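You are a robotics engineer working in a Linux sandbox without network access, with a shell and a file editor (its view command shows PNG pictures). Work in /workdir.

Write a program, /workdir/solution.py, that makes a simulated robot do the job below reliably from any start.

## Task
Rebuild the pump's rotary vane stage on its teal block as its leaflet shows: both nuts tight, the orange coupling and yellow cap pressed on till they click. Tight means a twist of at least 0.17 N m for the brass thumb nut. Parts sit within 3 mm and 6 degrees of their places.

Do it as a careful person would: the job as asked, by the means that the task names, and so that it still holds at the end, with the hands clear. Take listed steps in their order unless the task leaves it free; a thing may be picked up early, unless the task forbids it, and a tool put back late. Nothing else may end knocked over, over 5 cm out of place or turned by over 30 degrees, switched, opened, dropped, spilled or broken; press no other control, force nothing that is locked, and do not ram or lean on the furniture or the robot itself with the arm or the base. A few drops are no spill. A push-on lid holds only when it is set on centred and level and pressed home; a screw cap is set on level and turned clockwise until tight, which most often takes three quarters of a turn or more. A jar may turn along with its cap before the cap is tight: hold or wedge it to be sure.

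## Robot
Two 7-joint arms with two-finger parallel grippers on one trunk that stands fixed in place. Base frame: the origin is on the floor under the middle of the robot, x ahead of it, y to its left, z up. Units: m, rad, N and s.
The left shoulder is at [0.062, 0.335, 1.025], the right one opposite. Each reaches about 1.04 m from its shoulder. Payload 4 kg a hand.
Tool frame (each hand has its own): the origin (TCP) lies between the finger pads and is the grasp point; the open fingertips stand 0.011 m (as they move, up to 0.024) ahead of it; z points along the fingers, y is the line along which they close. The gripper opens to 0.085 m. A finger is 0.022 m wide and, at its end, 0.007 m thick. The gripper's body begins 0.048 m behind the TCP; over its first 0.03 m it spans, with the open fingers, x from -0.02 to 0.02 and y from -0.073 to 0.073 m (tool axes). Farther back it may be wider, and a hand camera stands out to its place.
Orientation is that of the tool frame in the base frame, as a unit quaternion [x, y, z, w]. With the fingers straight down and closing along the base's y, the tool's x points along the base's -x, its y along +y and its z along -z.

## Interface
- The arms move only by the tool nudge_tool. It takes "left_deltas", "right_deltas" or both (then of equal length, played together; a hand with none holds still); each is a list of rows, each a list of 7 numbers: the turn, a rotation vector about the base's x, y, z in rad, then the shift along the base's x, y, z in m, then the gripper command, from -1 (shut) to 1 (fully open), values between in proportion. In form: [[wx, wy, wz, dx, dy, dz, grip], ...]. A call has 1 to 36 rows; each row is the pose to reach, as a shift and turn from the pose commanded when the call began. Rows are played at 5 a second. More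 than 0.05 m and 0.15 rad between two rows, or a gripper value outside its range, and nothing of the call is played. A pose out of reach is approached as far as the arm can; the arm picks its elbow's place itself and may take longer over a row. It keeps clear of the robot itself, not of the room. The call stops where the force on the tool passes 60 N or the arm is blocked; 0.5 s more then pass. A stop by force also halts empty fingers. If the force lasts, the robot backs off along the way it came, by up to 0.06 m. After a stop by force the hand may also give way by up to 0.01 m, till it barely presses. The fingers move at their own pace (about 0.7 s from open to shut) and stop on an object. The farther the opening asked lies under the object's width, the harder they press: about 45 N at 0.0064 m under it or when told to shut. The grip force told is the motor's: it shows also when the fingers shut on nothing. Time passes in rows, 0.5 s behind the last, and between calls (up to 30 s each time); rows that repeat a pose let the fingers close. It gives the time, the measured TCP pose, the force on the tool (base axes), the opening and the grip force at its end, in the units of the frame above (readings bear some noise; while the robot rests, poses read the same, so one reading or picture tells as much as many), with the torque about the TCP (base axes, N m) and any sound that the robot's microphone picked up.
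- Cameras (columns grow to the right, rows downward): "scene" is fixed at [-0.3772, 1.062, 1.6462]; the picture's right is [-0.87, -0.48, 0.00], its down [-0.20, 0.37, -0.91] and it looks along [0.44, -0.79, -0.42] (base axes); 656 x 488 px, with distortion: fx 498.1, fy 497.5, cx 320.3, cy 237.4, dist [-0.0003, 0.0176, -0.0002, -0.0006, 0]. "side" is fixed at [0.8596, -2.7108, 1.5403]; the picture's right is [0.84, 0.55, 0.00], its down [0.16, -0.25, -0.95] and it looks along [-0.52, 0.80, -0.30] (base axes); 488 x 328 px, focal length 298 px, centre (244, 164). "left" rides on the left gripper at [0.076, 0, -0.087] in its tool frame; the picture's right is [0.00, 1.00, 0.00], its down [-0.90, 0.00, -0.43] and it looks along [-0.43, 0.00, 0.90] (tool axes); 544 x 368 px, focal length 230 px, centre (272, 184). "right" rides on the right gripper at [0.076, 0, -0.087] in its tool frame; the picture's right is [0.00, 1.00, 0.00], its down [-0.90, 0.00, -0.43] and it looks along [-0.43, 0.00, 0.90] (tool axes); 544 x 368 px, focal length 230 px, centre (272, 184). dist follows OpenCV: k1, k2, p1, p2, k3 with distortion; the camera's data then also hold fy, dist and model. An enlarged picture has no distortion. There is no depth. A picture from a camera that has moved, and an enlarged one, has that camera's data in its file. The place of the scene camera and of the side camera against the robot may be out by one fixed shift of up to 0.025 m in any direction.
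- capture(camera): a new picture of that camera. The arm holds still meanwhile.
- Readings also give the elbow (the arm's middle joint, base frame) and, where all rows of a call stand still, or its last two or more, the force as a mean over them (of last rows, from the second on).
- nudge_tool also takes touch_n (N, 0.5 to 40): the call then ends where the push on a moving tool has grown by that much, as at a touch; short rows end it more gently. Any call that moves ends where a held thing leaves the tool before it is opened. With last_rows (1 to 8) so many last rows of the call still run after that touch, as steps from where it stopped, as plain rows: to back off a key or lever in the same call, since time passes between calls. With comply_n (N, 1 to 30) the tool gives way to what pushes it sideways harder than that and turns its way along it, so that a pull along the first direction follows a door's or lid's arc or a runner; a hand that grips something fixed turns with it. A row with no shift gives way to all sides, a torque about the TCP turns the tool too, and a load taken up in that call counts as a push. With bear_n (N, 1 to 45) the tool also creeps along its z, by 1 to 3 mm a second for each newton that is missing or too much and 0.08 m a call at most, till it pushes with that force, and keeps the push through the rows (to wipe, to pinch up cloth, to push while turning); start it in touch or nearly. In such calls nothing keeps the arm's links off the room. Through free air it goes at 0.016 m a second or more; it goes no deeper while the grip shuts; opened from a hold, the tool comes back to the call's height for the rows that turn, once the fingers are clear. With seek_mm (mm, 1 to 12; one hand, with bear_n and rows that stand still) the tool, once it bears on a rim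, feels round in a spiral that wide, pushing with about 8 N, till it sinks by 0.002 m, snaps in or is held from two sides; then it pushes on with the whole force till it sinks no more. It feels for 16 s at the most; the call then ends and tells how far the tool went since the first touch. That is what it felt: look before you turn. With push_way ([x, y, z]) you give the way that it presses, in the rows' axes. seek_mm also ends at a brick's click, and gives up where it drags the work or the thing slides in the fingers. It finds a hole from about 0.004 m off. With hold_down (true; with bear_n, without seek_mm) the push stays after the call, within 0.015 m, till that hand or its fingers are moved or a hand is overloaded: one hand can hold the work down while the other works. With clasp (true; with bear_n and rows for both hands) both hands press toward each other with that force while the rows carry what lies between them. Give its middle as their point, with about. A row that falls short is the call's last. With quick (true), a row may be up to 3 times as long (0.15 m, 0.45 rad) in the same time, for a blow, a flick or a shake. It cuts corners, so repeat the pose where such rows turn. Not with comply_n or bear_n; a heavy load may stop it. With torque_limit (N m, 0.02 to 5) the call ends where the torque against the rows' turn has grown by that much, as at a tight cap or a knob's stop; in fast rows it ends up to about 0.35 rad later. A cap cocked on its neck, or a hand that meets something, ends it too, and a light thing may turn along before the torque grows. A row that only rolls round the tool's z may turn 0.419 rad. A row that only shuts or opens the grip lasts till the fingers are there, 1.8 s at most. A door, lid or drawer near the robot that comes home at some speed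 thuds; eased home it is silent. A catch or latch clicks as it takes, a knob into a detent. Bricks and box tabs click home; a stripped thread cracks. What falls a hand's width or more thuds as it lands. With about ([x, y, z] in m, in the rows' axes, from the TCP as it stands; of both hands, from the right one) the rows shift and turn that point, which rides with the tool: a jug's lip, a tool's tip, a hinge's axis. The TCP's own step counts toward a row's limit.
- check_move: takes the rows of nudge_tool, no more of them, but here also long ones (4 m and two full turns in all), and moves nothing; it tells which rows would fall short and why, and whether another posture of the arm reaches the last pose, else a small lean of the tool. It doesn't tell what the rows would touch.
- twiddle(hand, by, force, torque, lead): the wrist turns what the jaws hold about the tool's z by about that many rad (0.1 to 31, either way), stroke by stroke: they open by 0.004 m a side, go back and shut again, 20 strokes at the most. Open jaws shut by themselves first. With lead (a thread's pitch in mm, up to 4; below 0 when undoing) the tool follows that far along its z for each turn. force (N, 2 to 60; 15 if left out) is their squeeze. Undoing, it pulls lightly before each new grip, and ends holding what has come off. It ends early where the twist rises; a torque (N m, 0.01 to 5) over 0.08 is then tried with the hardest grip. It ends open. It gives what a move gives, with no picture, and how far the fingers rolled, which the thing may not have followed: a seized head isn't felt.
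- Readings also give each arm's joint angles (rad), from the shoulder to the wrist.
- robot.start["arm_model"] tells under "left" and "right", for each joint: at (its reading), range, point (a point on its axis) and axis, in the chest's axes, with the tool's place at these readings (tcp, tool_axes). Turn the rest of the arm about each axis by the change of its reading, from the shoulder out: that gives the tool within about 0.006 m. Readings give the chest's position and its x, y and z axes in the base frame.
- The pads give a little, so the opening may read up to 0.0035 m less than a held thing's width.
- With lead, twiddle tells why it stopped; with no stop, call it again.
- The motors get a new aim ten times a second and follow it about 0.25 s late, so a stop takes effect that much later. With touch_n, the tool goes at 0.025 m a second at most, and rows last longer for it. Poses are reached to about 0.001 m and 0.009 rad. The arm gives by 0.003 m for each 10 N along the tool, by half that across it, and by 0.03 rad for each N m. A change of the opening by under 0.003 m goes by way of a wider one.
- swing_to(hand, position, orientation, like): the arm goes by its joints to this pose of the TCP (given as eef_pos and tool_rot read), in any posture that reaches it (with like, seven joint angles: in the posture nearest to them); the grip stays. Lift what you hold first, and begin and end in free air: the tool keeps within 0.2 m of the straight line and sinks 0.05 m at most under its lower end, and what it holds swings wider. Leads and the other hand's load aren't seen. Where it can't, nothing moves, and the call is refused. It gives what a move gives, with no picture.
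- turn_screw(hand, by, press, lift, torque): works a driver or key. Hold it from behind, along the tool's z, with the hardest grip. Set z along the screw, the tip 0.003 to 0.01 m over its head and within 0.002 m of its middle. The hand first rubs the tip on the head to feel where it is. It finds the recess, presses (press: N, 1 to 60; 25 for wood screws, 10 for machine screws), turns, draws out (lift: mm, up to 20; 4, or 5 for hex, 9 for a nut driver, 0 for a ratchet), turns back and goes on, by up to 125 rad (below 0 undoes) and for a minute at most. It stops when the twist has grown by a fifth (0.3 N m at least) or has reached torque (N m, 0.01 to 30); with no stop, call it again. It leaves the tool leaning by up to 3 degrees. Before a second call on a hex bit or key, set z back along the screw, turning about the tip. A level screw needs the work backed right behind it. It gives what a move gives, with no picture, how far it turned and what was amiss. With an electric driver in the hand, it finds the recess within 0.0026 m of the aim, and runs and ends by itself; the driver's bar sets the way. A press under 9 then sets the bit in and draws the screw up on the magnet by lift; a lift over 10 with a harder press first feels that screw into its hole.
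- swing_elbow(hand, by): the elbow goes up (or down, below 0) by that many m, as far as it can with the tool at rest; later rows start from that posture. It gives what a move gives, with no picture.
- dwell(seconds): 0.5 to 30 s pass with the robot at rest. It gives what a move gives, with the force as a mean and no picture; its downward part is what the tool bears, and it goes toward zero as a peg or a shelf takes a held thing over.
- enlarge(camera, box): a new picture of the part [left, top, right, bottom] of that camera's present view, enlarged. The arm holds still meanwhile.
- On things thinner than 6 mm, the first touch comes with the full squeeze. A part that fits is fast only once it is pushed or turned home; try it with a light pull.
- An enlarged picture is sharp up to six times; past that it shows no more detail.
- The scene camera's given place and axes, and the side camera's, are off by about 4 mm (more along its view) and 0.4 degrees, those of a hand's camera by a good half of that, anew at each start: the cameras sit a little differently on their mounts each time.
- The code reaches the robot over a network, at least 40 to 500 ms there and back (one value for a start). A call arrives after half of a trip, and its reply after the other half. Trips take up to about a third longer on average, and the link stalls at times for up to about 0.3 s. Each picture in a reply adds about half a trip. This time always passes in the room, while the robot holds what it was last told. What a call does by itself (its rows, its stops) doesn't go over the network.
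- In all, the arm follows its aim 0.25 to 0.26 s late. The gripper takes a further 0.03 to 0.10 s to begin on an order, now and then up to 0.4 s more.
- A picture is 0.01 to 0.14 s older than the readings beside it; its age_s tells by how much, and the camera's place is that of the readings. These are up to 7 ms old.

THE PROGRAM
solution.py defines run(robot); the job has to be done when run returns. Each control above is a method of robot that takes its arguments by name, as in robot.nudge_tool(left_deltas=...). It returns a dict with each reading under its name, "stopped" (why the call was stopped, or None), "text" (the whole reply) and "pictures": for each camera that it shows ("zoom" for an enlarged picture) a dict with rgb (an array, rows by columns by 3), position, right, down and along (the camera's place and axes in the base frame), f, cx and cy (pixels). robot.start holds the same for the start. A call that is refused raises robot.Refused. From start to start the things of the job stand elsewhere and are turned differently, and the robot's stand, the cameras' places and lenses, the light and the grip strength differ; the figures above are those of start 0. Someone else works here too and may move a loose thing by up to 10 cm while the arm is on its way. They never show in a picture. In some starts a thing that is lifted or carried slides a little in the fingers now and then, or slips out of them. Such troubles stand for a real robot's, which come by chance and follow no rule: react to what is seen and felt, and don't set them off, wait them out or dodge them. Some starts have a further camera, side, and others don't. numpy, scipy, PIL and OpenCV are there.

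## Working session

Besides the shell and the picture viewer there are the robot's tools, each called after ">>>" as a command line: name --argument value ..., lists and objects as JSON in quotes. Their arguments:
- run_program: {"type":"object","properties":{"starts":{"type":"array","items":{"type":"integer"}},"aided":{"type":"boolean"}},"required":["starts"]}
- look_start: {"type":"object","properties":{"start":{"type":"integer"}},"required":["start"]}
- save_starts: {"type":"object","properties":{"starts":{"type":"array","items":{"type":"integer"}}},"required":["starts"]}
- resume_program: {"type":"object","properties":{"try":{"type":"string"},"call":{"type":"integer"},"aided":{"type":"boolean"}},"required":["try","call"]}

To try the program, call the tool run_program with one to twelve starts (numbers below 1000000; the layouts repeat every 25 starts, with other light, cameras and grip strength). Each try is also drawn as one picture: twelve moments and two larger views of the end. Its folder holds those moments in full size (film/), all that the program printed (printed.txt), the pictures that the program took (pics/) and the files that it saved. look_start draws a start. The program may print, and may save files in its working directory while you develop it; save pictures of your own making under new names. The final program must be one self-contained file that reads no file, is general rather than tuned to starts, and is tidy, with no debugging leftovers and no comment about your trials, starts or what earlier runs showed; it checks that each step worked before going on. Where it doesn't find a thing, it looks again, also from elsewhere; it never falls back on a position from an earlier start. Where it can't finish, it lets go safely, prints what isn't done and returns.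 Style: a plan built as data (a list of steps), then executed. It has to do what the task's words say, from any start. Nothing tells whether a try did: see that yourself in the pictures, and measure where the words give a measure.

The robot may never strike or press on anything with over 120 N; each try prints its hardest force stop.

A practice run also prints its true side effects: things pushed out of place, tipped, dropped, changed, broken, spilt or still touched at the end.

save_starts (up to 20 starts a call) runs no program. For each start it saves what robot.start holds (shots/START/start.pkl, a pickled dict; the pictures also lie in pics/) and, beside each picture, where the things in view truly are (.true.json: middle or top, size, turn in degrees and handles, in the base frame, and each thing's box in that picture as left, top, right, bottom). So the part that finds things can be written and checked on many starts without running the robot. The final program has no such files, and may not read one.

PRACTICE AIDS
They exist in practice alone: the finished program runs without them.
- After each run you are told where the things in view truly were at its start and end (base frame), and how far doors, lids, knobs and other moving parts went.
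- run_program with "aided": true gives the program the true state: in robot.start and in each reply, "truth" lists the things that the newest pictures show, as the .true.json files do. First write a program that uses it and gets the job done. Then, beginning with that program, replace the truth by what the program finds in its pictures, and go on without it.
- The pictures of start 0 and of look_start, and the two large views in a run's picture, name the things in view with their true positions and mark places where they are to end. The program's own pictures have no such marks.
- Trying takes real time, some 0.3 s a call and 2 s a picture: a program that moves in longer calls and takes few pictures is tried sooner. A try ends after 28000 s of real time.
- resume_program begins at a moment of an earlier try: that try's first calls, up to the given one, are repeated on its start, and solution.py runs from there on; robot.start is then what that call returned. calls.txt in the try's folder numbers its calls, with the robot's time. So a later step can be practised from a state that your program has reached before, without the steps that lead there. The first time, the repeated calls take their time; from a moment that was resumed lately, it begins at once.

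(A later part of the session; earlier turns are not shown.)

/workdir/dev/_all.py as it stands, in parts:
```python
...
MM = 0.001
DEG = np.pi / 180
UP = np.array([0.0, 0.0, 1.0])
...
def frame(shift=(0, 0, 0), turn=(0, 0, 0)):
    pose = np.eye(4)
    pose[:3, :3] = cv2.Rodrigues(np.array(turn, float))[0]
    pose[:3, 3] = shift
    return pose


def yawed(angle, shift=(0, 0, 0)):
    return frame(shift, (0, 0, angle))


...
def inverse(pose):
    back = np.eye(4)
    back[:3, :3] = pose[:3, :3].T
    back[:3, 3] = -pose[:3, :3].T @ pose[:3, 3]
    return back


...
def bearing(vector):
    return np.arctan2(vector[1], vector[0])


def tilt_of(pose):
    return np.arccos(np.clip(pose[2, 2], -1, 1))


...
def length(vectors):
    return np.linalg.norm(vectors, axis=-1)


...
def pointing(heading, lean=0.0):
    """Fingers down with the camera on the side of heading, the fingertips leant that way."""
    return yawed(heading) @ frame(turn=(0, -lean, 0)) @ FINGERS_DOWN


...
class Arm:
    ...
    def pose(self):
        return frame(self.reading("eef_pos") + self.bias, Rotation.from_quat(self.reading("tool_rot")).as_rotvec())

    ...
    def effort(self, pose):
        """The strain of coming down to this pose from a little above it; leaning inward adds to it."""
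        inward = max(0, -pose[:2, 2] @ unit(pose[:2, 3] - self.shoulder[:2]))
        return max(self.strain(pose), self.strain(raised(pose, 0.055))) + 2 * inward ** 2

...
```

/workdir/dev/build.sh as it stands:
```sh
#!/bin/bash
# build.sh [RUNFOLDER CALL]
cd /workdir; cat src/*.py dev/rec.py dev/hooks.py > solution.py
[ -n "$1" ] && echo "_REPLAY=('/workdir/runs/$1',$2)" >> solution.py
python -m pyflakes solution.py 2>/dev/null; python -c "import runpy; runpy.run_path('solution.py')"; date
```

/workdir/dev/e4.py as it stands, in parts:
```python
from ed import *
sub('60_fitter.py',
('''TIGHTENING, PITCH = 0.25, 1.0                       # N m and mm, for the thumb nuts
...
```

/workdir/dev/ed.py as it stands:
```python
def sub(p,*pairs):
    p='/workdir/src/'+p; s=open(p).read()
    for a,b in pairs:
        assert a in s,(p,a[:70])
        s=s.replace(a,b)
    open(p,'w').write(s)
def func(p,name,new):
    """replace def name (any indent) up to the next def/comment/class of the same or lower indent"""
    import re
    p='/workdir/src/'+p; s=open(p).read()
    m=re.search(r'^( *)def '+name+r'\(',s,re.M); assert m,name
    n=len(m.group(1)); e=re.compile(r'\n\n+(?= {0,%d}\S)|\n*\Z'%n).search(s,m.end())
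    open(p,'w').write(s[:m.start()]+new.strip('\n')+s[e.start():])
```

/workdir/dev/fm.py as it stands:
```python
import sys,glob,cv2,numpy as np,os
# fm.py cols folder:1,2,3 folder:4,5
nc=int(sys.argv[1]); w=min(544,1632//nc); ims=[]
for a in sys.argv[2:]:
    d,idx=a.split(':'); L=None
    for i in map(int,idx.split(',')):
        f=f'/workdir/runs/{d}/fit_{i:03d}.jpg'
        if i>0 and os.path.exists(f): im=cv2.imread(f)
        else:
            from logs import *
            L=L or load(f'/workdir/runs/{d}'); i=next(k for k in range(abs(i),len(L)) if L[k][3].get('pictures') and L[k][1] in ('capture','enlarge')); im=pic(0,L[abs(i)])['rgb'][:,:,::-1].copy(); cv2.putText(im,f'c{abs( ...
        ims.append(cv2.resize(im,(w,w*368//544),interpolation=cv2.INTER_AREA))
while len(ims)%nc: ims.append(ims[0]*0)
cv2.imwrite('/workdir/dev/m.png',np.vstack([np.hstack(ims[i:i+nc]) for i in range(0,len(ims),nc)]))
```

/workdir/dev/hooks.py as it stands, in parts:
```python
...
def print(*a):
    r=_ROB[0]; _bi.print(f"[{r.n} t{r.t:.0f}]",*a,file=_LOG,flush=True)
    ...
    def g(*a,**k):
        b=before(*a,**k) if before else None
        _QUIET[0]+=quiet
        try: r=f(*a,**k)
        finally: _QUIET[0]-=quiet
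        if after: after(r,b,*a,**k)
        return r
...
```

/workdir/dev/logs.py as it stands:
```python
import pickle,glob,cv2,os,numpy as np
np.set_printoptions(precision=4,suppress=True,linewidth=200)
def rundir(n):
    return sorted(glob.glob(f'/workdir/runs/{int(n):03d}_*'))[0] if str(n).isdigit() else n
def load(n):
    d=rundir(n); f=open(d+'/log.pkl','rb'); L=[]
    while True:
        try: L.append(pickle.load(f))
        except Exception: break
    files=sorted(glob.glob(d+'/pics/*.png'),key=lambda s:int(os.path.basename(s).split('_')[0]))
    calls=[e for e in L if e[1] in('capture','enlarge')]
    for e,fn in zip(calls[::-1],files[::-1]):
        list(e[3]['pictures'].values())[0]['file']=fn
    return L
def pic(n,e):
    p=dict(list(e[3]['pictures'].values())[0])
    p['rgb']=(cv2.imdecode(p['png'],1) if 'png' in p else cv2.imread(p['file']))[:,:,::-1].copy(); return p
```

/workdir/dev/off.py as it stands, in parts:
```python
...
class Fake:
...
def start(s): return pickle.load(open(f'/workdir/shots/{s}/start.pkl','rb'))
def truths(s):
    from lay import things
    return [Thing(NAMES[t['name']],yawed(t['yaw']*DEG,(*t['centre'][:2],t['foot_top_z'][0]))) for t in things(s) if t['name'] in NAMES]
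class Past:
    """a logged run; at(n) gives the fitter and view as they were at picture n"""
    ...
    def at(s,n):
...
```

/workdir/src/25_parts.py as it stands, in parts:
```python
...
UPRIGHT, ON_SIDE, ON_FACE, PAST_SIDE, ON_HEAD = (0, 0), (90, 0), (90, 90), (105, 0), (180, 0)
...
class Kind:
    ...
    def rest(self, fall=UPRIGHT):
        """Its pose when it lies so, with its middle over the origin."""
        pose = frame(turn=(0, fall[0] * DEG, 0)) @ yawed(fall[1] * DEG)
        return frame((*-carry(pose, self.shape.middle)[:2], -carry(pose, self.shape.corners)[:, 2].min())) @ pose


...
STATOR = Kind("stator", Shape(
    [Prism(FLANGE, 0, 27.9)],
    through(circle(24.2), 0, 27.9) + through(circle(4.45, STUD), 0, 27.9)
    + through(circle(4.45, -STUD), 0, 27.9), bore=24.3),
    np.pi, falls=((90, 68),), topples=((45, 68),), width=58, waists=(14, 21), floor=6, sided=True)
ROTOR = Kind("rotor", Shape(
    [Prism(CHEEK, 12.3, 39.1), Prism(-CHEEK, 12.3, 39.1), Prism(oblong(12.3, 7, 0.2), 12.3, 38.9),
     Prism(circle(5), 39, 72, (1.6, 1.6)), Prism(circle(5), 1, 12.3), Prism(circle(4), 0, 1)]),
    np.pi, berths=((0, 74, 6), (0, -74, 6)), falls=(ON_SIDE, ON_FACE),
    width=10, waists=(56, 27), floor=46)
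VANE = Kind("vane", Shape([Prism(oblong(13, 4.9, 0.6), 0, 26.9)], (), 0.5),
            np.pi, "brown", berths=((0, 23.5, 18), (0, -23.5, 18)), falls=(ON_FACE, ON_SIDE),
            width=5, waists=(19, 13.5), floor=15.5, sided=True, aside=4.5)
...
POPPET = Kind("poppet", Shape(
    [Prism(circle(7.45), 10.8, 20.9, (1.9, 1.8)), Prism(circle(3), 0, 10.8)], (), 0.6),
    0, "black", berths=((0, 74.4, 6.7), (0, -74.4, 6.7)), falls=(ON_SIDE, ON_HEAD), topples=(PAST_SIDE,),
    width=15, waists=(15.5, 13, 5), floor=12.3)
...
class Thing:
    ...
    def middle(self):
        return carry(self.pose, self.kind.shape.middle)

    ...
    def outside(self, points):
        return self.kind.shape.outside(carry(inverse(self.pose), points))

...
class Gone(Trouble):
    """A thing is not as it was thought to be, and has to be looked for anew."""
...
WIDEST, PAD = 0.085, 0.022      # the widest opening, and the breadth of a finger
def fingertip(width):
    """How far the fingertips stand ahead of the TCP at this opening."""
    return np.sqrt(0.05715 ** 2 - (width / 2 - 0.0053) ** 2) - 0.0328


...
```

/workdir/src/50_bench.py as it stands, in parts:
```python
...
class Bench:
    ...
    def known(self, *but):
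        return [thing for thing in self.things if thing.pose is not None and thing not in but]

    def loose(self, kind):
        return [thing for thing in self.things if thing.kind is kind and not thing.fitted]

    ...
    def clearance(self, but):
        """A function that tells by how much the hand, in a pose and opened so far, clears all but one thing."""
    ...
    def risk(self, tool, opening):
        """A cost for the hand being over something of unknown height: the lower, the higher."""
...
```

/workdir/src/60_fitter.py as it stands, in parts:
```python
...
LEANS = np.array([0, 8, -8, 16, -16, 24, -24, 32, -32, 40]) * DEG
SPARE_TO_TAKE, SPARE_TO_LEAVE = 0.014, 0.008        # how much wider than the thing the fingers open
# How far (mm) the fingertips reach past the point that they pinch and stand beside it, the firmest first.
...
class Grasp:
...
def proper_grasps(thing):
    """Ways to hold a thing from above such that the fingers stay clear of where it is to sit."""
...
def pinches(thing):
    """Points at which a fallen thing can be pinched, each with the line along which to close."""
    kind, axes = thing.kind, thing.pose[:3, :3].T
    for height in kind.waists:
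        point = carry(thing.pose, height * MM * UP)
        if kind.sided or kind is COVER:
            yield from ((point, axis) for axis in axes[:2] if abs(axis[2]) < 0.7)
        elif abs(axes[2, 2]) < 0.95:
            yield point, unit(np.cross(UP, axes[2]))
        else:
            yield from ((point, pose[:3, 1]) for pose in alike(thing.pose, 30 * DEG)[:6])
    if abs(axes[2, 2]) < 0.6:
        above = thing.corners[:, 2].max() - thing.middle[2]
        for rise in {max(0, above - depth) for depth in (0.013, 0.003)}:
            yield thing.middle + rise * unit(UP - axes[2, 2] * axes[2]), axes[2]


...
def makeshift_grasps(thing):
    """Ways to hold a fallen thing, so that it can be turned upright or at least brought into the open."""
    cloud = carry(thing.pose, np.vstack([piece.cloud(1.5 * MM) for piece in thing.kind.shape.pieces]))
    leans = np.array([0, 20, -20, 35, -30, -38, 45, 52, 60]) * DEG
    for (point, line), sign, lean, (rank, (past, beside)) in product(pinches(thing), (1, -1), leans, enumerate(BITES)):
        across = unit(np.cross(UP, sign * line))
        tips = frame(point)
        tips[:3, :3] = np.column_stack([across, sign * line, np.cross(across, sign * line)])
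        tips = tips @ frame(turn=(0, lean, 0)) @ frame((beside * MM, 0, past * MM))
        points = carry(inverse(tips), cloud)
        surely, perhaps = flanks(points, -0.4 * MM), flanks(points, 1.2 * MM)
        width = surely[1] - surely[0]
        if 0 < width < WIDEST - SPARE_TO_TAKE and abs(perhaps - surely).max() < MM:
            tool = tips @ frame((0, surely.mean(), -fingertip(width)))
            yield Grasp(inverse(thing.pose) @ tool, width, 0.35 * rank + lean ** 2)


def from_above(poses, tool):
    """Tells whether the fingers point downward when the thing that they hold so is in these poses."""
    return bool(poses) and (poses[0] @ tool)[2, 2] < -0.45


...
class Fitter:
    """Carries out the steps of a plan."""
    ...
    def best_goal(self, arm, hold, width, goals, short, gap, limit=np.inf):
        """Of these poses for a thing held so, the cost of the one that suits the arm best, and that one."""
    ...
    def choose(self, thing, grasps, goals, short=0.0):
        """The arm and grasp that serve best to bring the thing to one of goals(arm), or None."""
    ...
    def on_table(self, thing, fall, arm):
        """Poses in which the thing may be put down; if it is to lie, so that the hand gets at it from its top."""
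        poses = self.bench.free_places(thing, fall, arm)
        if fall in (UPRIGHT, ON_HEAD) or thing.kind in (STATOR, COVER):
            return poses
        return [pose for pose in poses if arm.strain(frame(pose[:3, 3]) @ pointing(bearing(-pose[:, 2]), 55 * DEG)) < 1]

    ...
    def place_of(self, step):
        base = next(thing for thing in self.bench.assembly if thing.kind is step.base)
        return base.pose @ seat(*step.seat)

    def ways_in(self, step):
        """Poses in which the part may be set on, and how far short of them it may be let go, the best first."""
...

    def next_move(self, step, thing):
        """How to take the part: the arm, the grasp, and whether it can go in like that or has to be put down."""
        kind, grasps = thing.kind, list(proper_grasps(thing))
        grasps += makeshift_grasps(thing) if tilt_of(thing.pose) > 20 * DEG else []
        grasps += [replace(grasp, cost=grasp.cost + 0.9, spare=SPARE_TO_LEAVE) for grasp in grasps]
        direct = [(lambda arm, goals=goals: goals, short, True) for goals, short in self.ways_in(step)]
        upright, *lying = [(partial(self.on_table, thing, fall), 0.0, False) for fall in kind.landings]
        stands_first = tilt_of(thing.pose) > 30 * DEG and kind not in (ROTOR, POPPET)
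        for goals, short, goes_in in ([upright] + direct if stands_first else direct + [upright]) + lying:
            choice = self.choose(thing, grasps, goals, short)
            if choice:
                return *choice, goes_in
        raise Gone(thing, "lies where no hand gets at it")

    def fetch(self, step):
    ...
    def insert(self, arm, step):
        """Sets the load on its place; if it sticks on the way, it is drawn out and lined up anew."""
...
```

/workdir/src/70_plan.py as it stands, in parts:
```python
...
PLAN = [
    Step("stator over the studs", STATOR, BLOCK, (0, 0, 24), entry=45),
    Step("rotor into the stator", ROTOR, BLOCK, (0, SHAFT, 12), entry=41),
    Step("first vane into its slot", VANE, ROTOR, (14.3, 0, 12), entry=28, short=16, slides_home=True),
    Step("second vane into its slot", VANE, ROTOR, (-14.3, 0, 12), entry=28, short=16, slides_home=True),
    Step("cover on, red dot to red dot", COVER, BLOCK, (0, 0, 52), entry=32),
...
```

View /workdir/dev/m.png

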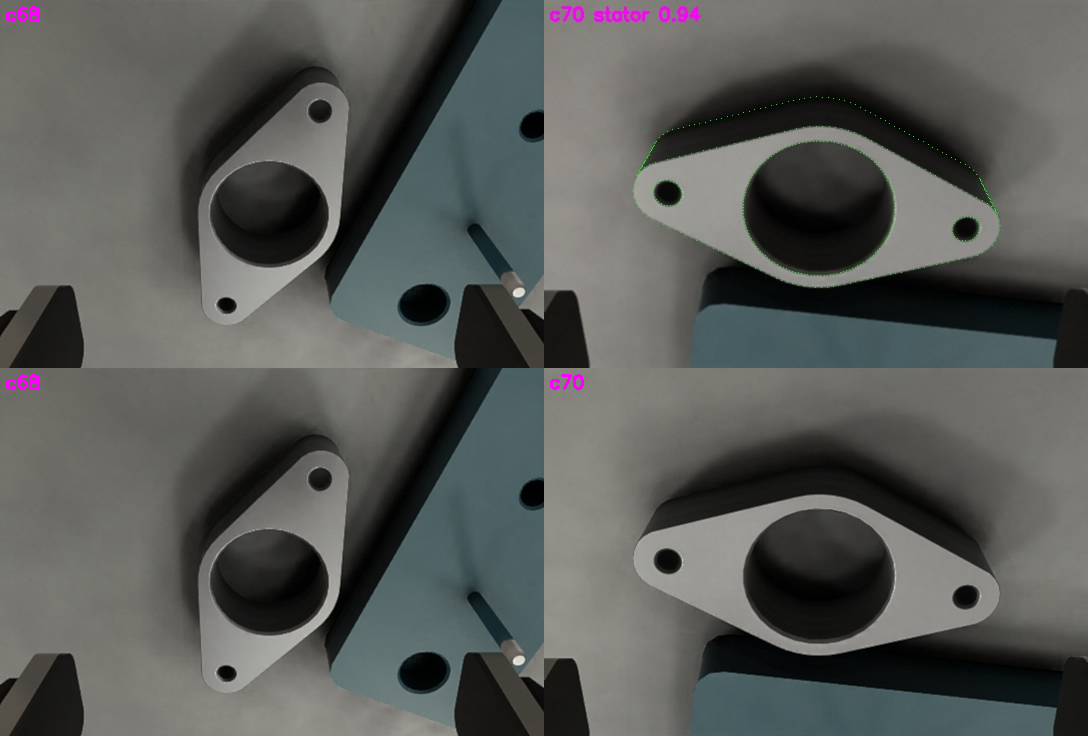

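```bash
cd /workdir; cp -r src old/src_v5; python - <<'E'
import sys; sys.path.insert(0,'dev')
from ed import sub, func
func('60_fitter.py','next_move','''
    def next_move(self, step, thing):
        """How to take the part: the arm, the grasp, and whether it can go in like that or has to be put down."""
        kind, tilt = thing.kind, tilt_of(thing.pose)
        grasps = lru_cache(partial(all_grasps, thing))
        direct = [(lambda arm, goals=goals: goals, short, True) for goals, short in self.ways_in(step)]
        upright, *lying = [(partial(self.on_table, thing, fall), 0.0, False) for fall in kind.landings]
        stands_first = tilt > 30 * DEG and kind not in (ROTOR, POPPET)
        for goals, short, goes_in in ([upright] + direct if stands_first else direct + [upright]) + lying:
            choice = self.choose(thing, grasps(tilt > FALLEN or not goes_in), goals, short)
            if choice:
                return *choice, goes_in
        raise Gone(thing, "lies where no hand gets at it")
''')
sub('60_fitter.py',
('''def from_above(poses, tool):''','''def wall_grasps():
    """Ways to hold the stator with one finger in its bore, for when there is no room on one side of it."""
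    inner, outer = np.sqrt(STATOR.shape.bore ** 2 - (PAD / 2) ** 2), STATOR.width / 2 * MM
    for turn, side, lean in product(np.array([0, 15, -15, 180, 195, 165]) * DEG, (1, -1), LEANS[:5]):
        tool = frame((0, side * (inner + outer) / 2, 20 * MM)) @ pointing(0, lean)
        yield Grasp(yawed(turn) @ tool @ frame((8 * MM - fingertip(outer - inner)) * UP), outer - inner,
                    4 * abs(lean) + abs(np.sin(turn)))


def all_grasps(thing, makeshift):
    """The proper grasps and, if asked, the others; each also with the fingers opened less, for narrow places."""
    grasps, handicap = list(proper_grasps(thing)), 1.5 * (tilt_of(thing.pose) <= FALLEN)
    if makeshift:
        others = chain(makeshift_grasps(thing), wall_grasps() if thing.kind is STATOR and handicap else ())
        grasps += [replace(grasp, cost=grasp.cost + handicap) for grasp in others]
    return grasps + [replace(grasp, cost=grasp.cost + 0.9, spare=SPARE_TO_LEAVE) for grasp in grasps]


def from_above(poses, tool):'''),
('''SPARE_TO_TAKE, SPARE_TO_LEAVE =''','''FALLEN = 20 * DEG                                   # a thing that is tilted by more counts as fallen
SPARE_TO_TAKE, SPARE_TO_LEAVE ='''),
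('"""Points at which a fallen thing can be pinched,','"""Points at which a thing can be pinched,'),
('"""Ways to hold a fallen thing, so that it can be turned upright or at least brought into the open."""','"""Ways to hold a fallen or hemmed-in thing, so that it can be turned upright or brought into the open."""'))
E
cat > dev/t12.py <<'E'
from off import *
import time
f,arm,v=Past('025_start72').at(75); b=f.bench; t=b.loose(STATOR)[0]; t.pose=yawed(135.8*DEG,(.6483,.1017,.74))
t0=time.time(); arm,g,fl=f.next_move(PLAN[0],t); print(arm.side,g.tool.round(4),g.width,g.cost,fl,time.time()-t0)
E
cd dev; python t12.py; python --version
cat > t13.py <<'E'
# offline: a part is moved by up to 10 cm, close to something else; is there a move?
from off import *
import time
mode=sys.argv[1]
for s in map(int,sys.argv[2:]):
    rng=np.random.default_rng(s)
    f=Fitter(Fake(start(s)),PLAN); b=f.bench; b.table=0.74; T=truths(s); out=[]; t0=time.time()
    for t in b.things:
        m=[u for u in T if u.kind is t.kind]
        if m: t.pose=m[0].pose; T.remove(m[0]); b.ground.append(t.middle[:2])
    for st in PLAN:
        t=b.loose(st.kind)[0]
        if t.pose is not None:
          home=t.pose
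          for rep in range(4 if st.kind is STATOR else 1):
            fall=UPRIGHT if mode=='m' else st.kind.falls[rng.integers(len(st.kind.falls))]
            best=None; lo=0.008 if mode=='m' else 0.0
            for k in range(25):
                a=rng.uniform(0,6.28); d=rng.uniform(0.04,0.1); p=home[:3,3]+(d*np.cos(a),d*np.sin(a),0); p[2]=.74
                t.pose=yawed(bearing(home[:,0]) if mode=='m' else rng.uniform(0,6.28),p)@t.kind.rest(fall)
                gp=min(min(o.outside(t.cloud).min(),t.outside(o.cloud).min()) for o in b.known(t))
                if gp>lo and (best is None or gp<best[0]): best=gp,t.pose
            if not best: t.pose=home; continue
            t.pose=best[1]
            r=st.kind.name[-5:]+str(fall[0])+f'({best[0]/MM:.0f}):'
            for k in range(4):
                try: arm,g,fl=f.next_move(st,t)
                except Trouble: r+='FAIL'; break
                r+=f"{arm.side[0]}{180-tilt_of(t.pose@g.tool)/DEG:.0f}"+('w' if t.kind is STATOR and g.width<0.01 else '')
                if fl: break
                fl,t.pose=next((fl,p) for fl in t.kind.landings if (p:=f.best_goal(arm,inverse(g.tool),g.width,f.on_table(t,fl,arm),0.002,b.clearance(t))[1]) is not None); r+=f'>{fl[0]}>'
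                if fl in t.kind.topples: t.pose=yawed(bearing(t.pose[:,2]),(*t.middle[:2],.74))@t.kind.rest(t.kind.falls[0] if fl[0]>90 else UPRIGHT)
                if mode!='m': break
            if 'FAIL' in r or (mode=='m' and '>' in r): out.append(r)
        t.pose=f.place_of(st); t.fitted=True
    print(s,*out,f'{time.time()-t0:.0f}s',flush=True)
E
(timeout 560 python t13.py m $(seq 0 12) > /tmp/a.txt 2>&1 &  timeout 560 python t13.py m $(seq 13 24) > /tmp/b.txt 2>&1; wait); cat /tmp/a.txt /tmp/b.txt
```

```text
left [[-1.      0.      0.     -0.    ]
 [ 0.      1.      0.     -0.0253]
 [ 0.      0.     -1.      0.0363]
 [ 0.      0.      0.      1.    ]] 0.007332282076785289 1.5000000000000002 False 0.3922290802001953
Python 3.13.15
0 tator0(9):l0w>0>l0 tator0(9):l0w>0>l0 vane0(10):r0>0>l0 vane0(10):l24>0>l0 5s
1 2s
2 2s
3 tator0(8):l0w>0>l0 tator0(9):l0w>0>l0 tator0(10):l0w>0>l0 vane0(8):l8>0>l0 3s
4 tator0(13):l0w>0>l0 tator0(8):l0w>0>l0 tator0(12):l0w>0>l0 vane0(12):r0>0>l0 4s
5 2s
6 2s
7 tator0(15):l0w>0>l0 3s
8 vane0(9):l0>0>l0 3s
9 tator0(10):l0w>0>l0 2s
10 vane0(9):r0>0>l0 3s
11 2s
12 2s
13 2s
14 tator0(11):r0w>0>r0 tator0(9):r0w>0>r0 tator0(17):l0w>0>r0 3s
15 2s
16 tator0(12):l0w>0>l0 tator0(8):l0w>0>l0 tator0(9):l0w>0>l0 3s
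17 tator0(10):r0w>0>r0 tator0(10):r0w>0>r0 3s
18 tator0(11):l0w>0>l0 2s
19 tator0(9):l0w>0>r0 3s
20 vane0(10):r0>0>l0 3s
21 2s
22 2s
23 vane0(8):l0>0>l0 3s
24 2s
```

```bash
cd /workdir/dev; (timeout 560 python t13.py f $(seq 0 12) > /tmp/a.txt 2>&1 &  timeout 560 python t13.py f $(seq 13 24) > /tmp/b.txt 2>&1; wait); cat /tmp/a.txt /tmp/b.txt; cat res.sh; sed -n 45,56p ../runs/025_start72/calls.txt | cut -c1-150
```

```text
0 vane90(0):FAIL 14s
1 vane90(4):FAIL vane90(3):FAIL b nut47(4):FAIL 20s
2 vane90(1):FAIL 10s
3 vane90(1):FAIL 19s
4 b nut47(3):FAIL 18s
5 11s
6 14s
7 14s
8 14s
9 vane90(2):FAIL 13s
10 15s
11 12s
12 9s
13 b nut47(0):FAIL 14s
14 14s
15 13s
16 vane90(0):FAIL 9s
17 12s
18 15s
19 b nut47(9):FAIL 19s
20 vane90(2):FAIL 20s
21 15s
22 13s
23 vane90(4):FAIL 15s
24 16s
#!/bin/bash
# res.sh RUNFOLDER first_step end_step
cd /workdir; dev/build.sh; echo "_RESUME=('$1',$2,$3)" >> solution.py
45 76.8 s enlarge
46 79.7 s nudge_tool
47 80.0 s enlarge
48 83.6 s nudge_tool
49 83.8 s enlarge
50 87.8 s nudge_tool
51 88.1 s enlarge
52 91.4 s nudge_tool
53 91.7 s capture
54 93.2 s nudge_tool
55 93.4 s capture
56 93.8 s enlarge
```

```bash
cd /workdir; sed -n '/^\[130 /,/^\[230 /p' runs/025_start53/dev.txt | grep -v "judge\|  fit" | cut -c1-170; python dev/fm.py 3 025_start53:-140,-142,-154,-156,-170,-194; sed -n 160,175p runs/025_start53/calls.txt
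```

```text
[131 t212]       feel 5 True [ 0.68  0.54 -1.  ] [ 1.2  0.  -0.1]
[132 t214]       feel 5 True [ 0.68  1.24 -1.94] [-0.5 -0.5 -0.2]
[134 t215]   TAKEN vane 0.0047 [-0.41  0.    1.37] yaw -0.0 tilt 0.0
[135 t218]       feel 12 True [-0.11 -0.56 -0.96] [-0.7 -0.2  0.1]
[136 t220]   the vane has slipped out of the fingers
[156 t260]   EXAMINE vane [789.19  32.47 742.66] yaw -45.4 tilt 90.0
[156 t260]   CHOOSE vane ('right', 'twist 24 lean 35') 0.2s
[169 t296]   CAL right [-0.42  1.08  1.62] [ 2.64 -1.12 -2.01] [603.2  220.15 739.26] yaw -44.8 tilt 0.0
[172 t306]       feel 5 False [-0.82 -0.53 17.42] [-0.3  0.9  0.1]
[172 t306]   the vane cannot be reached: the hand touched something beside it
[192 t351]   EXAMINE vane [788.43  32.26 741.76] yaw -45.3 tilt 89.4
[192 t351]   CHOOSE vane ('right', 'twist 24 lean 35') 0.1s
[195 t368]       feel 5 False [-0.27  0.89  1.82] [-0.2 -0.2  0.3]
[195 t368]   the vane cannot be reached: the hand touched something beside it
[212 t412]   EXAMINE vane [788.16  31.88 741.86] yaw -45.3 tilt 89.3
[212 t412]   CHOOSE vane ('right', 'twist 25 lean 35') 0.1s
[215 t427]       feel 5 True [ 0.53  0.46 -0.31] [ 0.1  0.3 -1.4]
[217 t429]       feel 5 True [ 0.5  -0.27  0.3 ] [0.9 0.2 0.8]
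[218 t430]       feel 5 True [ 0.03  0.3  -0.07] [-0.1  1.3 -1.1]
[220 t432]   TAKEN vane 0.0128 [-0.   -0.45  0.1 ] yaw 0.0 tilt 0.1
[221 t434]       feel 12 True [ 0.87 -0.65  0.31] [ 0.3  0.  -0.6]
[224 t442]     HOLD True [-0.17  0.    0.14] [-0.   -0.02  0.  ] q=0.93 0.0128
[225 t449]       feel 4 True [-2.41  0.7   0.48] [-0.1 -0.3 -1.6]
[226 t449]     HOLD True [-0.11 -0.    0.13] [ 0.   -0.02 -0.  ] q=0.94 0.0128
[227 t452]       feel 4 True [-0.41  1.7   3.15] [ 0.3 -0.8  1.8]
[229 t456]   SETDOWN vane [465.   135.   739.26] yaw -150.0 tilt 0.0
[229 t456]   CHOOSE vane ('left', 'twist 56 lean 0') 0.1s
[237 t473]       feel 5 True [-1.31 -0.25 -0.05] [-0.4 -0.9  0.5]
[239 t475]   TAKEN vane 0.0045 [ 0.08  0.   -0.25] yaw -0.0 tilt 0.2
[240 t477]       feel 12 True [-1.34 -0.3   0.44] [-0.7 -0.2  0.3]
[248 t491]       feel 5 True [-0.16 -0.59 -0.2 ] [-0.1 -0.4  0. ]
[253 t498]   INSPECT vane [-0.17 -0.08  0.5 ] yaw 1.6 tilt 0.0 q=0.71
[253 t498] Done: second vane into its slot
[253 t498]   CHOOSE cover ('right', 'twist 90 lean 16') 0.3s
[261 t519]       feel 5 True [-0.31 -0.32 -0.37] [-0.6  0.4 -0.3]
[263 t520]   TAKEN cover 0.024 [0.17 0.28 0.19] yaw 0.1 tilt 0.2
[264 t524]       feel 12 True [-0.34  0.14 -1.58] [ 0.2 -0.4 -0.7]
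[266 t529]     HOLD True [-0.21  0.01  0.35] [ 0.    0.1  -0.03] q=0.96 0.024
[272 t535]     HOLD True [-0.13 -0.02  0.36] [ 0.    0.08 -0.  ] q=0.95 0.024
[274 t540]       feel 5 True [-0.26  0.3   1.88] [-0.3  0.8  1.3]
[278 t543]   INSPECT cover [-0.07 -0.28 -0.14] yaw 0.0 tilt 0.1 q=0.96
[278 t543] Done: cover on, red dot to red dot
[308 t604]   EXAMINE thumb nut [406.26 196.04 739.26] yaw -0.5 tilt 0.0
[308 t604]   CHOOSE thumb nut ('left', 'twist -5 lean 0') 0.2s
[314 t618]       feel 5 True [-0.35  0.82  0.08] [0.3 0.  0.9]
[316 t619]   TAKEN thumb nut 0.0229 [ 0.38 -0.38 -1.12] yaw 0.0 tilt 0.3
[317 t622]       feel 12 True [-0.48  0.59  0.23] [-0.3  0.3 -0.9]
[319 t625]     HOLD True [-0.07  0.01  0.13] [-0.04  0.06  0.  ] q=0.94 0.0229
[325 t632]     HOLD True [-0.09  0.    0.09] [-0.03 -0.07  0.  ] q=0.92 0.0229
[327 t635]       feel 5 False [ 0.29 -0.18  2.01] [0.1 0.2 0. ]
[328 t696]     CALL twiddle  ['fingers rolled: 15.708', 'strokes: 6'] [637.5  186.87 834.28] [ 0.6 -0.6  0.5]
[331 t768]     CALL twiddle  ['fingers rolled: 15.708', 'strokes: 6'] [637.3  186.77 831.68] [-0.1  0.1 -0.1]
[334 t818]     CALL twiddle  ['fingers rolled: 6.493', 'strokes: 5', 'stopped: the twist at the wrist rose to the torque asked for'] [637.7  186.97 830.58] [-0.6  0.  -0.
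[338 t821]   INSPECT thumb nut [ 0.08 -0.01  0.02] yaw -0.0 tilt 0.1 q=0.95
[338 t821] Done: first nut on and tight
[338 t821]   CHOOSE thumb nut ('left', 'twist -9 lean 0') 0.4s
[341 t831]       feel 5 True [0.79 0.1  0.69] [ 0.5 -0.5 -0.4]
[343 t832]       feel 5 True [-0.25 -0.28  0.25] [-0.3 -0.1 -0.1]
[344 t834]       feel 5 True [ 0.35 -0.48 -0.4 ] [-0.1 -0.1  0.1]
[346 t835]   TAKEN thumb nut 0.0239 [-0.46  0.22  0.6 ] yaw -0.1 tilt 0.2
[347 t838]       feel 12 True [ 0.55 -1.18  0.9 ] [ 0.2 -0.6 -0.6]
[349 t842]     HOLD True [-0.04 -0.01 -0.02] [-0.06 -0.24 -0.  ] q=0.93 0.0239
[355 t848]     HOLD True [-0.02  0.03 -0.04] [-0.09 -0.14 -0.  ] q=0.95 0.0239
[357 t851]       feel 5 True [ 0.06 -0.    1.53] [-1.2  0.   2.9]
[358 t912]     CALL twiddle  ['fingers rolled: 15.882', 'strokes: 6'] [569.46 254.95 832.6 ] [ 0.2 -0.5  0.4]
[361 t984]     CALL twiddle  ['fingers rolled: 15.708', 'strokes: 6'] [569.96 254.75 831.4 ] [0.3 0.2 1.1]
[364 t1035]     CALL twiddle  ['fingers rolled: 6.615', 'strokes: 5', 'stopped: the twist at the wrist rose to the torque asked for'] [569.86 254.25 830.4 ] [-0.7 -0.1 -0
[368 t1038]   INSPECT thumb nut [-0.04  0.05  0.15] yaw -0.0 tilt 0.2 q=0.96
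[368 t1038] Done: second nut on and tight
[368 t1038]   CHOOSE coupling ('left', 'twist -28 lean 0') 0.1s
[374 t1048]       feel 5 True [-0.75  1.19 -0.95] [-0.2 -0.3  0. ]
[376 t1049]   TAKEN coupling 0.0256 [ 0.29 -0.36 -0.17] yaw 0.2 tilt 0.2
[377 t1052]       feel 12 True [-0.43  0.55  0.77] [-0.7  0.2  0.5]
[379 t1056]     HOLD True [-0.19 -0.04  0.14] [-0.02 -0.16  0.  ] q=0.91 0.0256
[385 t1062]     HOLD True [-0.08 -0.    0.1 ] [ 0.   -0.11 -0.  ] q=0.90 0.0256
[387 t1066]       feel 5 False [ 0.33 -0.41  4.21] [-0.7  0.2 -1.4]
[388 t1067]       feel 7 True [ 0.53 -0.51  4.21] [-3.5 -0.3  4.7]
[389 t1067]     HOLD True [-0.05 -0.    0.05] [-0.02 -0.02 -0.  ] q=0.90 0.0256
[390 t1079]     CALL nudge_tool 10 ['the left tool went since the first touch: [-0.002, -0.0002, -0.0058]', 'heard: snap', 'stopped in row 2 (left hand): it sank and bear
[394 t1082]   INSPECT coupling [-0.25 -0.46  0.34] yaw 0.0 tilt 0.7 q=0.90
[394 t1082] Done: coupling pressed on the shaft
[394 t1082]   CHOOSE strainer ('left', 'twist -18 lean 8') 0.2s
[400 t1092]       feel 5 True [-0.58  0.53  0.38] [ 0.7 -0.3  0.1]
[402 t1094]   TAKEN strainer 0.0278 [ 0.48 -0.31 -0.01] yaw 0.2 tilt 0.2
[403 t1096]       feel 12 True [0.5  1.77 0.02] [0.5 0.1 0.3]
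[405 t1100]     HOLD True [-0.07 -0.01  0.16] [ 0.02  0.06 -0.  ] q=0.87 0.0278
[411 t1108]     HOLD True [-0.02  0.03  0.07] [-0.02  0.    0.  ] q=0.93 0.0278
[413 t1112]       feel 5 True [-0.28 -0.98  1.97] [0.  0.6 4.2]
[417 t1115]   INSPECT strainer [-0.   -0.59 -0.02] yaw -0.0 tilt 0.2 q=0.82
[417 t1115] Done: strainer into IN
[417 t1115]   CHOOSE poppet ('left', 'twist -3 lean 0') 0.4s
[423 t1127]       feel 5 True [ 0.01  0.12 -1.61] [ 0.2 -1.  -0.8]
[425 t1129]   TAKEN poppet 0.0148 [0.03 0.35 1.38] yaw -0.0 tilt 0.1
[426 t1131]       feel 12 True [-0.53  1.28 -1.48] [-0.3  0.1  0. ]
[428 t1134]     HOLD True [-0.12 -0.1   0.13] [ 0.01  0.18 -0.  ] q=0.78 0.0148
[434 t1142]     HOLD True [-0.03 -0.07  0.14] [ 0.01  0.27 -0.  ] q=0.73 0.0148
[436 t1146]       feel 5 True [0.05 0.29 0.7 ] [-0.4  1.2  0.3]
[440 t1149]   INSPECT poppet [-0.22 -0.11  0.39] yaw -0.0 tilt 0.2 q=0.94
[440 t1149] Done: poppet into OUT
[440 t1149]   CHOOSE cap ('left', 'twist 1 lean 0') 0.2s
[446 t1160]       feel 5 True [-0.24  0.8   0.09] [ 0.2 -0.4  0.1]
[448 t1162]   TAKEN cap 0.03 [-0.51 -0.   -0.32] yaw 0.2 tilt 0.0
[449 t1164]       feel 12 True [-0.25 -0.52  0.32] [ 0.  -0.2  0.5]
[451 t1168]     HOLD True [-0.04 -0.05  0.29] [ 0.18  0.23 -0.  ] q=0.92 0.03
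[457 t1175]     HOLD True [-0.08 -0.01  0.13] [ 0.07  0.06 -0.  ] q=0.92 0.03
[459 t1180]       feel 5 False [ 0.22 -0.45  1.84] [ 0.3  0.5 -0.2]
[460 t1182]     CALL nudge_tool 13 ['heard: snap'] [668.23 156.47 797.96] [-4.4  1.7 11.5]
[464 t1186]   INSPECT cap [0.58 0.04 1.44] yaw -0.0 tilt 0.0 q=0.98
[464 t1186] Done: cap pressed on over the poppet
[465 t1193] END cpu 144.968982973
160 281.1 s nudge_tool
161 281.5 s enlarge
162 284.8 s nudge_tool
163 285.2 s enlarge
164 288.5 s nudge_tool
165 288.9 s enlarge
166 292.1 s nudge_tool
167 292.5 s enlarge
168 295.9 s nudge_tool
169 296.3 s enlarge
170 300.8 s nudge_tool
171 301.2 s enlarge
172 305.9 s nudge_tool
173 309.0 s nudge_tool
174 309.4 s capture
175 311.1 s nudge_tool
```

View /workdir/runs/025_start53/film.png

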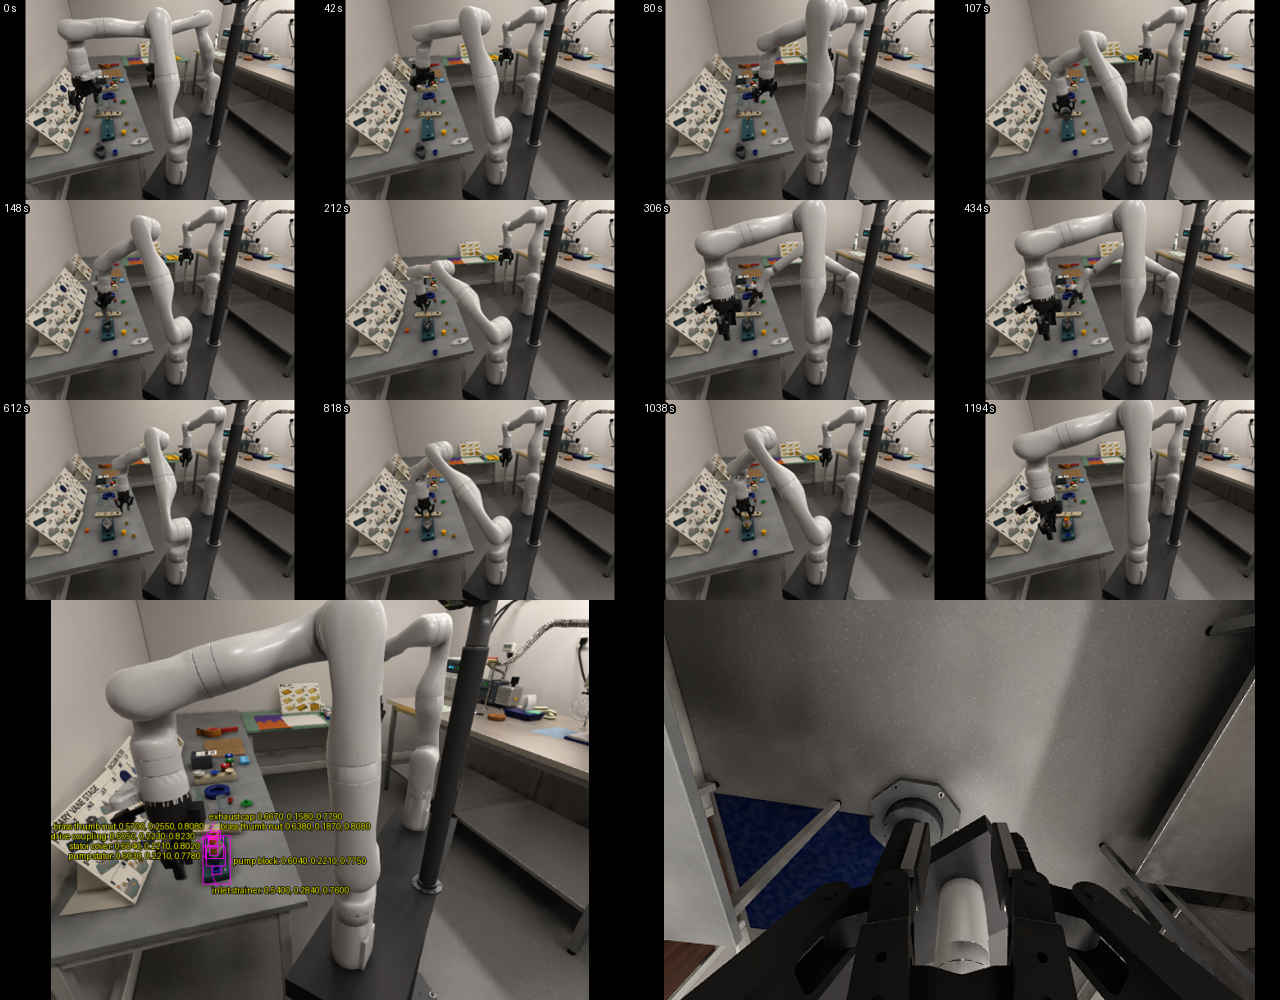

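View /workdir/dev/m.png

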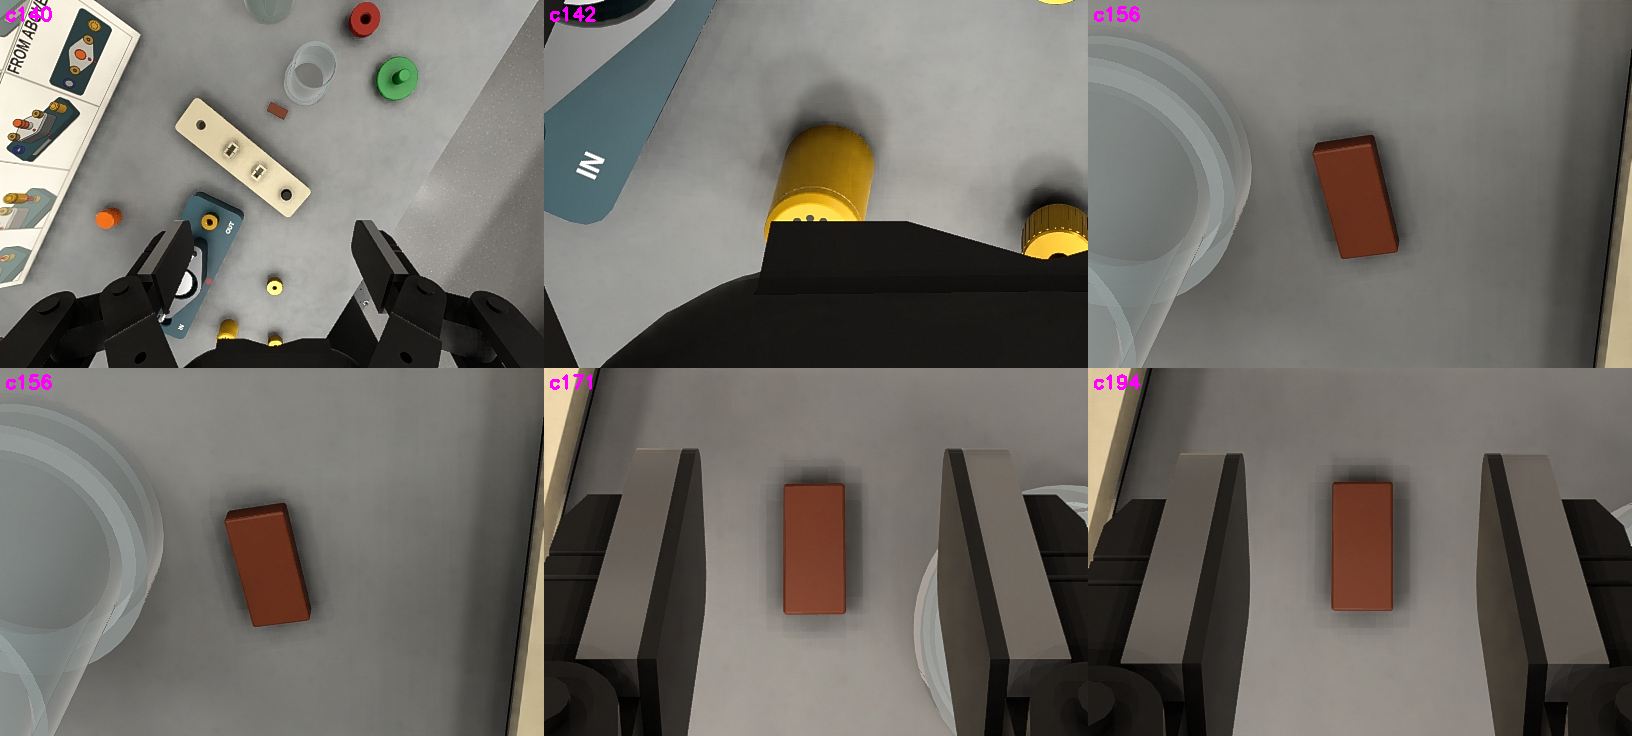

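```bash
cd /workdir; for d in runs/025_*; do echo $d; sed -n '/TAKEN coupling/,/Done: coupling/p' $d/dev.txt | grep "feel [579]\|CALL" | cut -c1-190; done
```

```text
runs/025_start50
[343 t952]       feel 5 True [-0.56  0.49  3.22] [-2.   0.2  4.5]
[345 t962]     CALL nudge_tool 10 ['the left tool went since the first touch: [-0.0024, 0.0002, -0.0065]', 'heard: snap', 'stopped in row 2 (left hand): it sank and bears again, or is held f
runs/025_start53
[387 t1066]       feel 5 False [ 0.33 -0.41  4.21] [-0.7  0.2 -1.4]
[388 t1067]       feel 7 True [ 0.53 -0.51  4.21] [-3.5 -0.3  4.7]
[390 t1079]     CALL nudge_tool 10 ['the left tool went since the first touch: [-0.002, -0.0002, -0.0058]', 'heard: snap', 'stopped in row 2 (left hand): it sank and bears again, or is held 
runs/025_start63
[268 t711]       feel 5 False [-0.36  0.25  3.28] [-0.4 -0.6 -1.6]
[269 t712]       feel 7 True [-0.26  0.25  3.28] [-1.   0.8  3.3]
[271 t722]     CALL nudge_tool 10 ['the left tool went since the first touch: [-0.0019, 0.0006, -0.0053]', 'heard: snap', 'stopped in row 2 (left hand): it sank and bears again, or is held f
runs/025_start64
[301 t726]       feel 5 False [-0.05 -0.39  2.96] [-0.3 -0.4 -2.4]
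[302 t726]       feel 7 True [ 0.15 -0.29  2.96] [-1.5 -1.4  3.5]
[303 t728]     CALL nudge_tool 13 ['heard: snap'] [ 587.35 -214.75  840.97] [-3.5 -1.6  9. ]
runs/025_start65
[338 t784]       feel 5 False [-0.61  0.18  3.33] [ 0.6 -1.  -1.5]
[339 t785]       feel 7 True [-0.61  0.18  3.33] [-1.7 -1.6  2.2]
[341 t795]     CALL nudge_tool 10 ['the right tool went since the first touch: [-0.0013, -0.001, -0.0062]', 'heard: snap', 'stopped in row 2 (right hand): it sank and bears again, or is held
runs/025_start66
[287 t780]       feel 5 False [-0.56  0.39  3.2 ] [ 0.1  1.2 -2.2]
[288 t781]       feel 7 True [-0.06  0.29  3.1 ] [-1.5  0.8  4.8]
[289 t783]     CALL nudge_tool 13 ['heard: snap'] [507.49 209.75 839.82] [-3.9  0.4  9.4]
runs/025_start67
[272 t804]       feel 5 False [0.15 0.02 3.44] [ 0.2  0.  -0.7]
[273 t806]       feel 7 True [0.15 0.02 3.44] [-1.9 -0.7  6.5]
[275 t822]     CALL nudge_tool 10 ['the right tool went since the first touch: [-0.0005, 0.0003, -0.0043]', 'heard: snap', 'stopped in row 2 (right hand): it sank and bears again, or is held
runs/025_start68
[229 t658]       feel 5 False [-0.08  0.33  3.51] [ 0.4 -1.8  0.8]
[230 t659]       feel 7 True [-0.18  0.53  3.41] [-1.1 -1.4  3.7]
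[232 t670]     CALL nudge_tool 10 ['the left tool went since the first touch: [-0.0006, 0.0008, -0.0051]', 'heard: snap', 'stopped in row 2 (left hand): it sank and bears again, or is held f
runs/025_start69
[342 t893]       feel 5 False [0.22 0.55 2.8 ] [-1.1 -0.7 -2.8]
[343 t894]       feel 7 True [0.62 0.45 2.8 ] [-1.1 -0.8  3.3]
[344 t897]     CALL nudge_tool 13 ['heard: snap'] [ 480.58 -257.81  840.74] [-3.6 -0.9 11.8]
runs/025_start70
[273 t772]       feel 5 False [-0.38 -0.5   4.34] [-0.6 -1.   0.4]
[274 t773]       feel 7 True [-0.38 -0.5   4.34] [-2.3  0.2  3.1]
[276 t788]     CALL nudge_tool 10 ['the left tool went since the first touch: [-0.0006, -0.0005, -0.0061]', 'heard: snap', 'stopped in row 2 (left hand): it sank and bears again, or is held 
runs/025_start71
[292 t811]       feel 5 False [0.58 0.22 4.28] [ 0.2  0.  -0.4]
[293 t813]       feel 7 True [0.68 0.22 4.28] [-1.7 -0.3  3.4]
[295 t824]     CALL nudge_tool 10 ['the left tool went since the first touch: [-0.0004, 0.0006, -0.0048]', 'heard: snap', 'stopped in row 2 (left hand): it sank and bears again, or is held f
runs/025_start72
```

```bash
cd /workdir/dev; grep -n "EXAMINE\|CHOOSE vane\|cannot" ../runs/024_start41/dev.txt | head; cat > t14.py <<'E'
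from off import *
import time,re
for run,n in (('025_start53',156),('024_start41',int(sys.argv[1]))):
    P=Past(run); m=min(k for k in P.S if k>n)
    f,arm,v=P.at(m); b=f.bench; t=[t for t in b.loose(VANE) if t.pose is not None and tilt_of(t.pose)>1][0]
    print(run,t.middle, 'clutter near', (length(b.clutter-t.middle)<0.08).sum())
    G=all_grasps(t,True)
    for fall in VANE.landings:
        t0=time.time(); c=f.choose(t,G,partial(f.on_table,t,fall))
        if c: a,g=c; tool=t.pose@g.tool; print(fall,a.side,f'lean {180-tilt_of(tool)/DEG:.0f} w {g.width:.4f} cost {g.cost:.2f} effort {a.effort(tool):.2f} risk {b.risk(tool,g.opening)}',tool[:3,2].round(2),f'{time.time()-t0:.1f}')
        else: print(fall,None)
E
python t14.py $(grep -m1 "EXAMINE vane" ../runs/024_start41/dev.txt | sed 's/\[\([0-9]*\).*/\1/')
```

```text
59:[94 t143]   CHOOSE vane ('left', 'twist -26 lean 8') 0.1s
82:[123 t193]   EXAMINE vane [735.65 -33.95 742.61] yaw -37.7 tilt 89.5
83:[123 t193]   CHOOSE vane ('left', 'twist -29 lean 8') 0.0s
95:[145 t227]   CHOOSE vane ('right', 'twist 39 lean 35') 0.2s
104:[161 t264]   the vane cannot be reached: the hand touched something beside it
119:[179 t292]   EXAMINE vane [734.21 -32.64 740.95] yaw -37.1 tilt 90.0
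120:[179 t292]   CHOOSE vane ('right', 'twist -142 lean 30') 0.4s
123:[182 t304]   the vane cannot be reached: the hand touched something beside it
143:[204 t343]   EXAMINE vane [718.14 -54.51 741.44] yaw 143.2 tilt 91.0
144:[204 t343]   CHOOSE vane None 0.1s
025_start53 [0.7796 0.023  0.7427] clutter near 107
(0, 0) right lean 35 w 0.0130 cost 2.82 effort 0.01 risk 3.0 [ 0.41  0.4  -0.82] 0.3
(90, 90) left lean 20 w 0.0269 cost 2.57 effort 0.04 risk 0.8999999999999999 [ 0.24 -0.24 -0.94] 0.3
(90, 0) None
024_start41 [ 0.7274 -0.0446  0.7427] clutter near 109
(0, 0) right lean 35 w 0.0130 cost 3.72 effort 0.02 risk 1.2 [ 0.33  0.47 -0.82] 0.3
(90, 90) left lean 20 w 0.0269 cost 2.57 effort 0.00 risk 0.72 [ 0.27 -0.22 -0.94] 0.4
(90, 0) None
```

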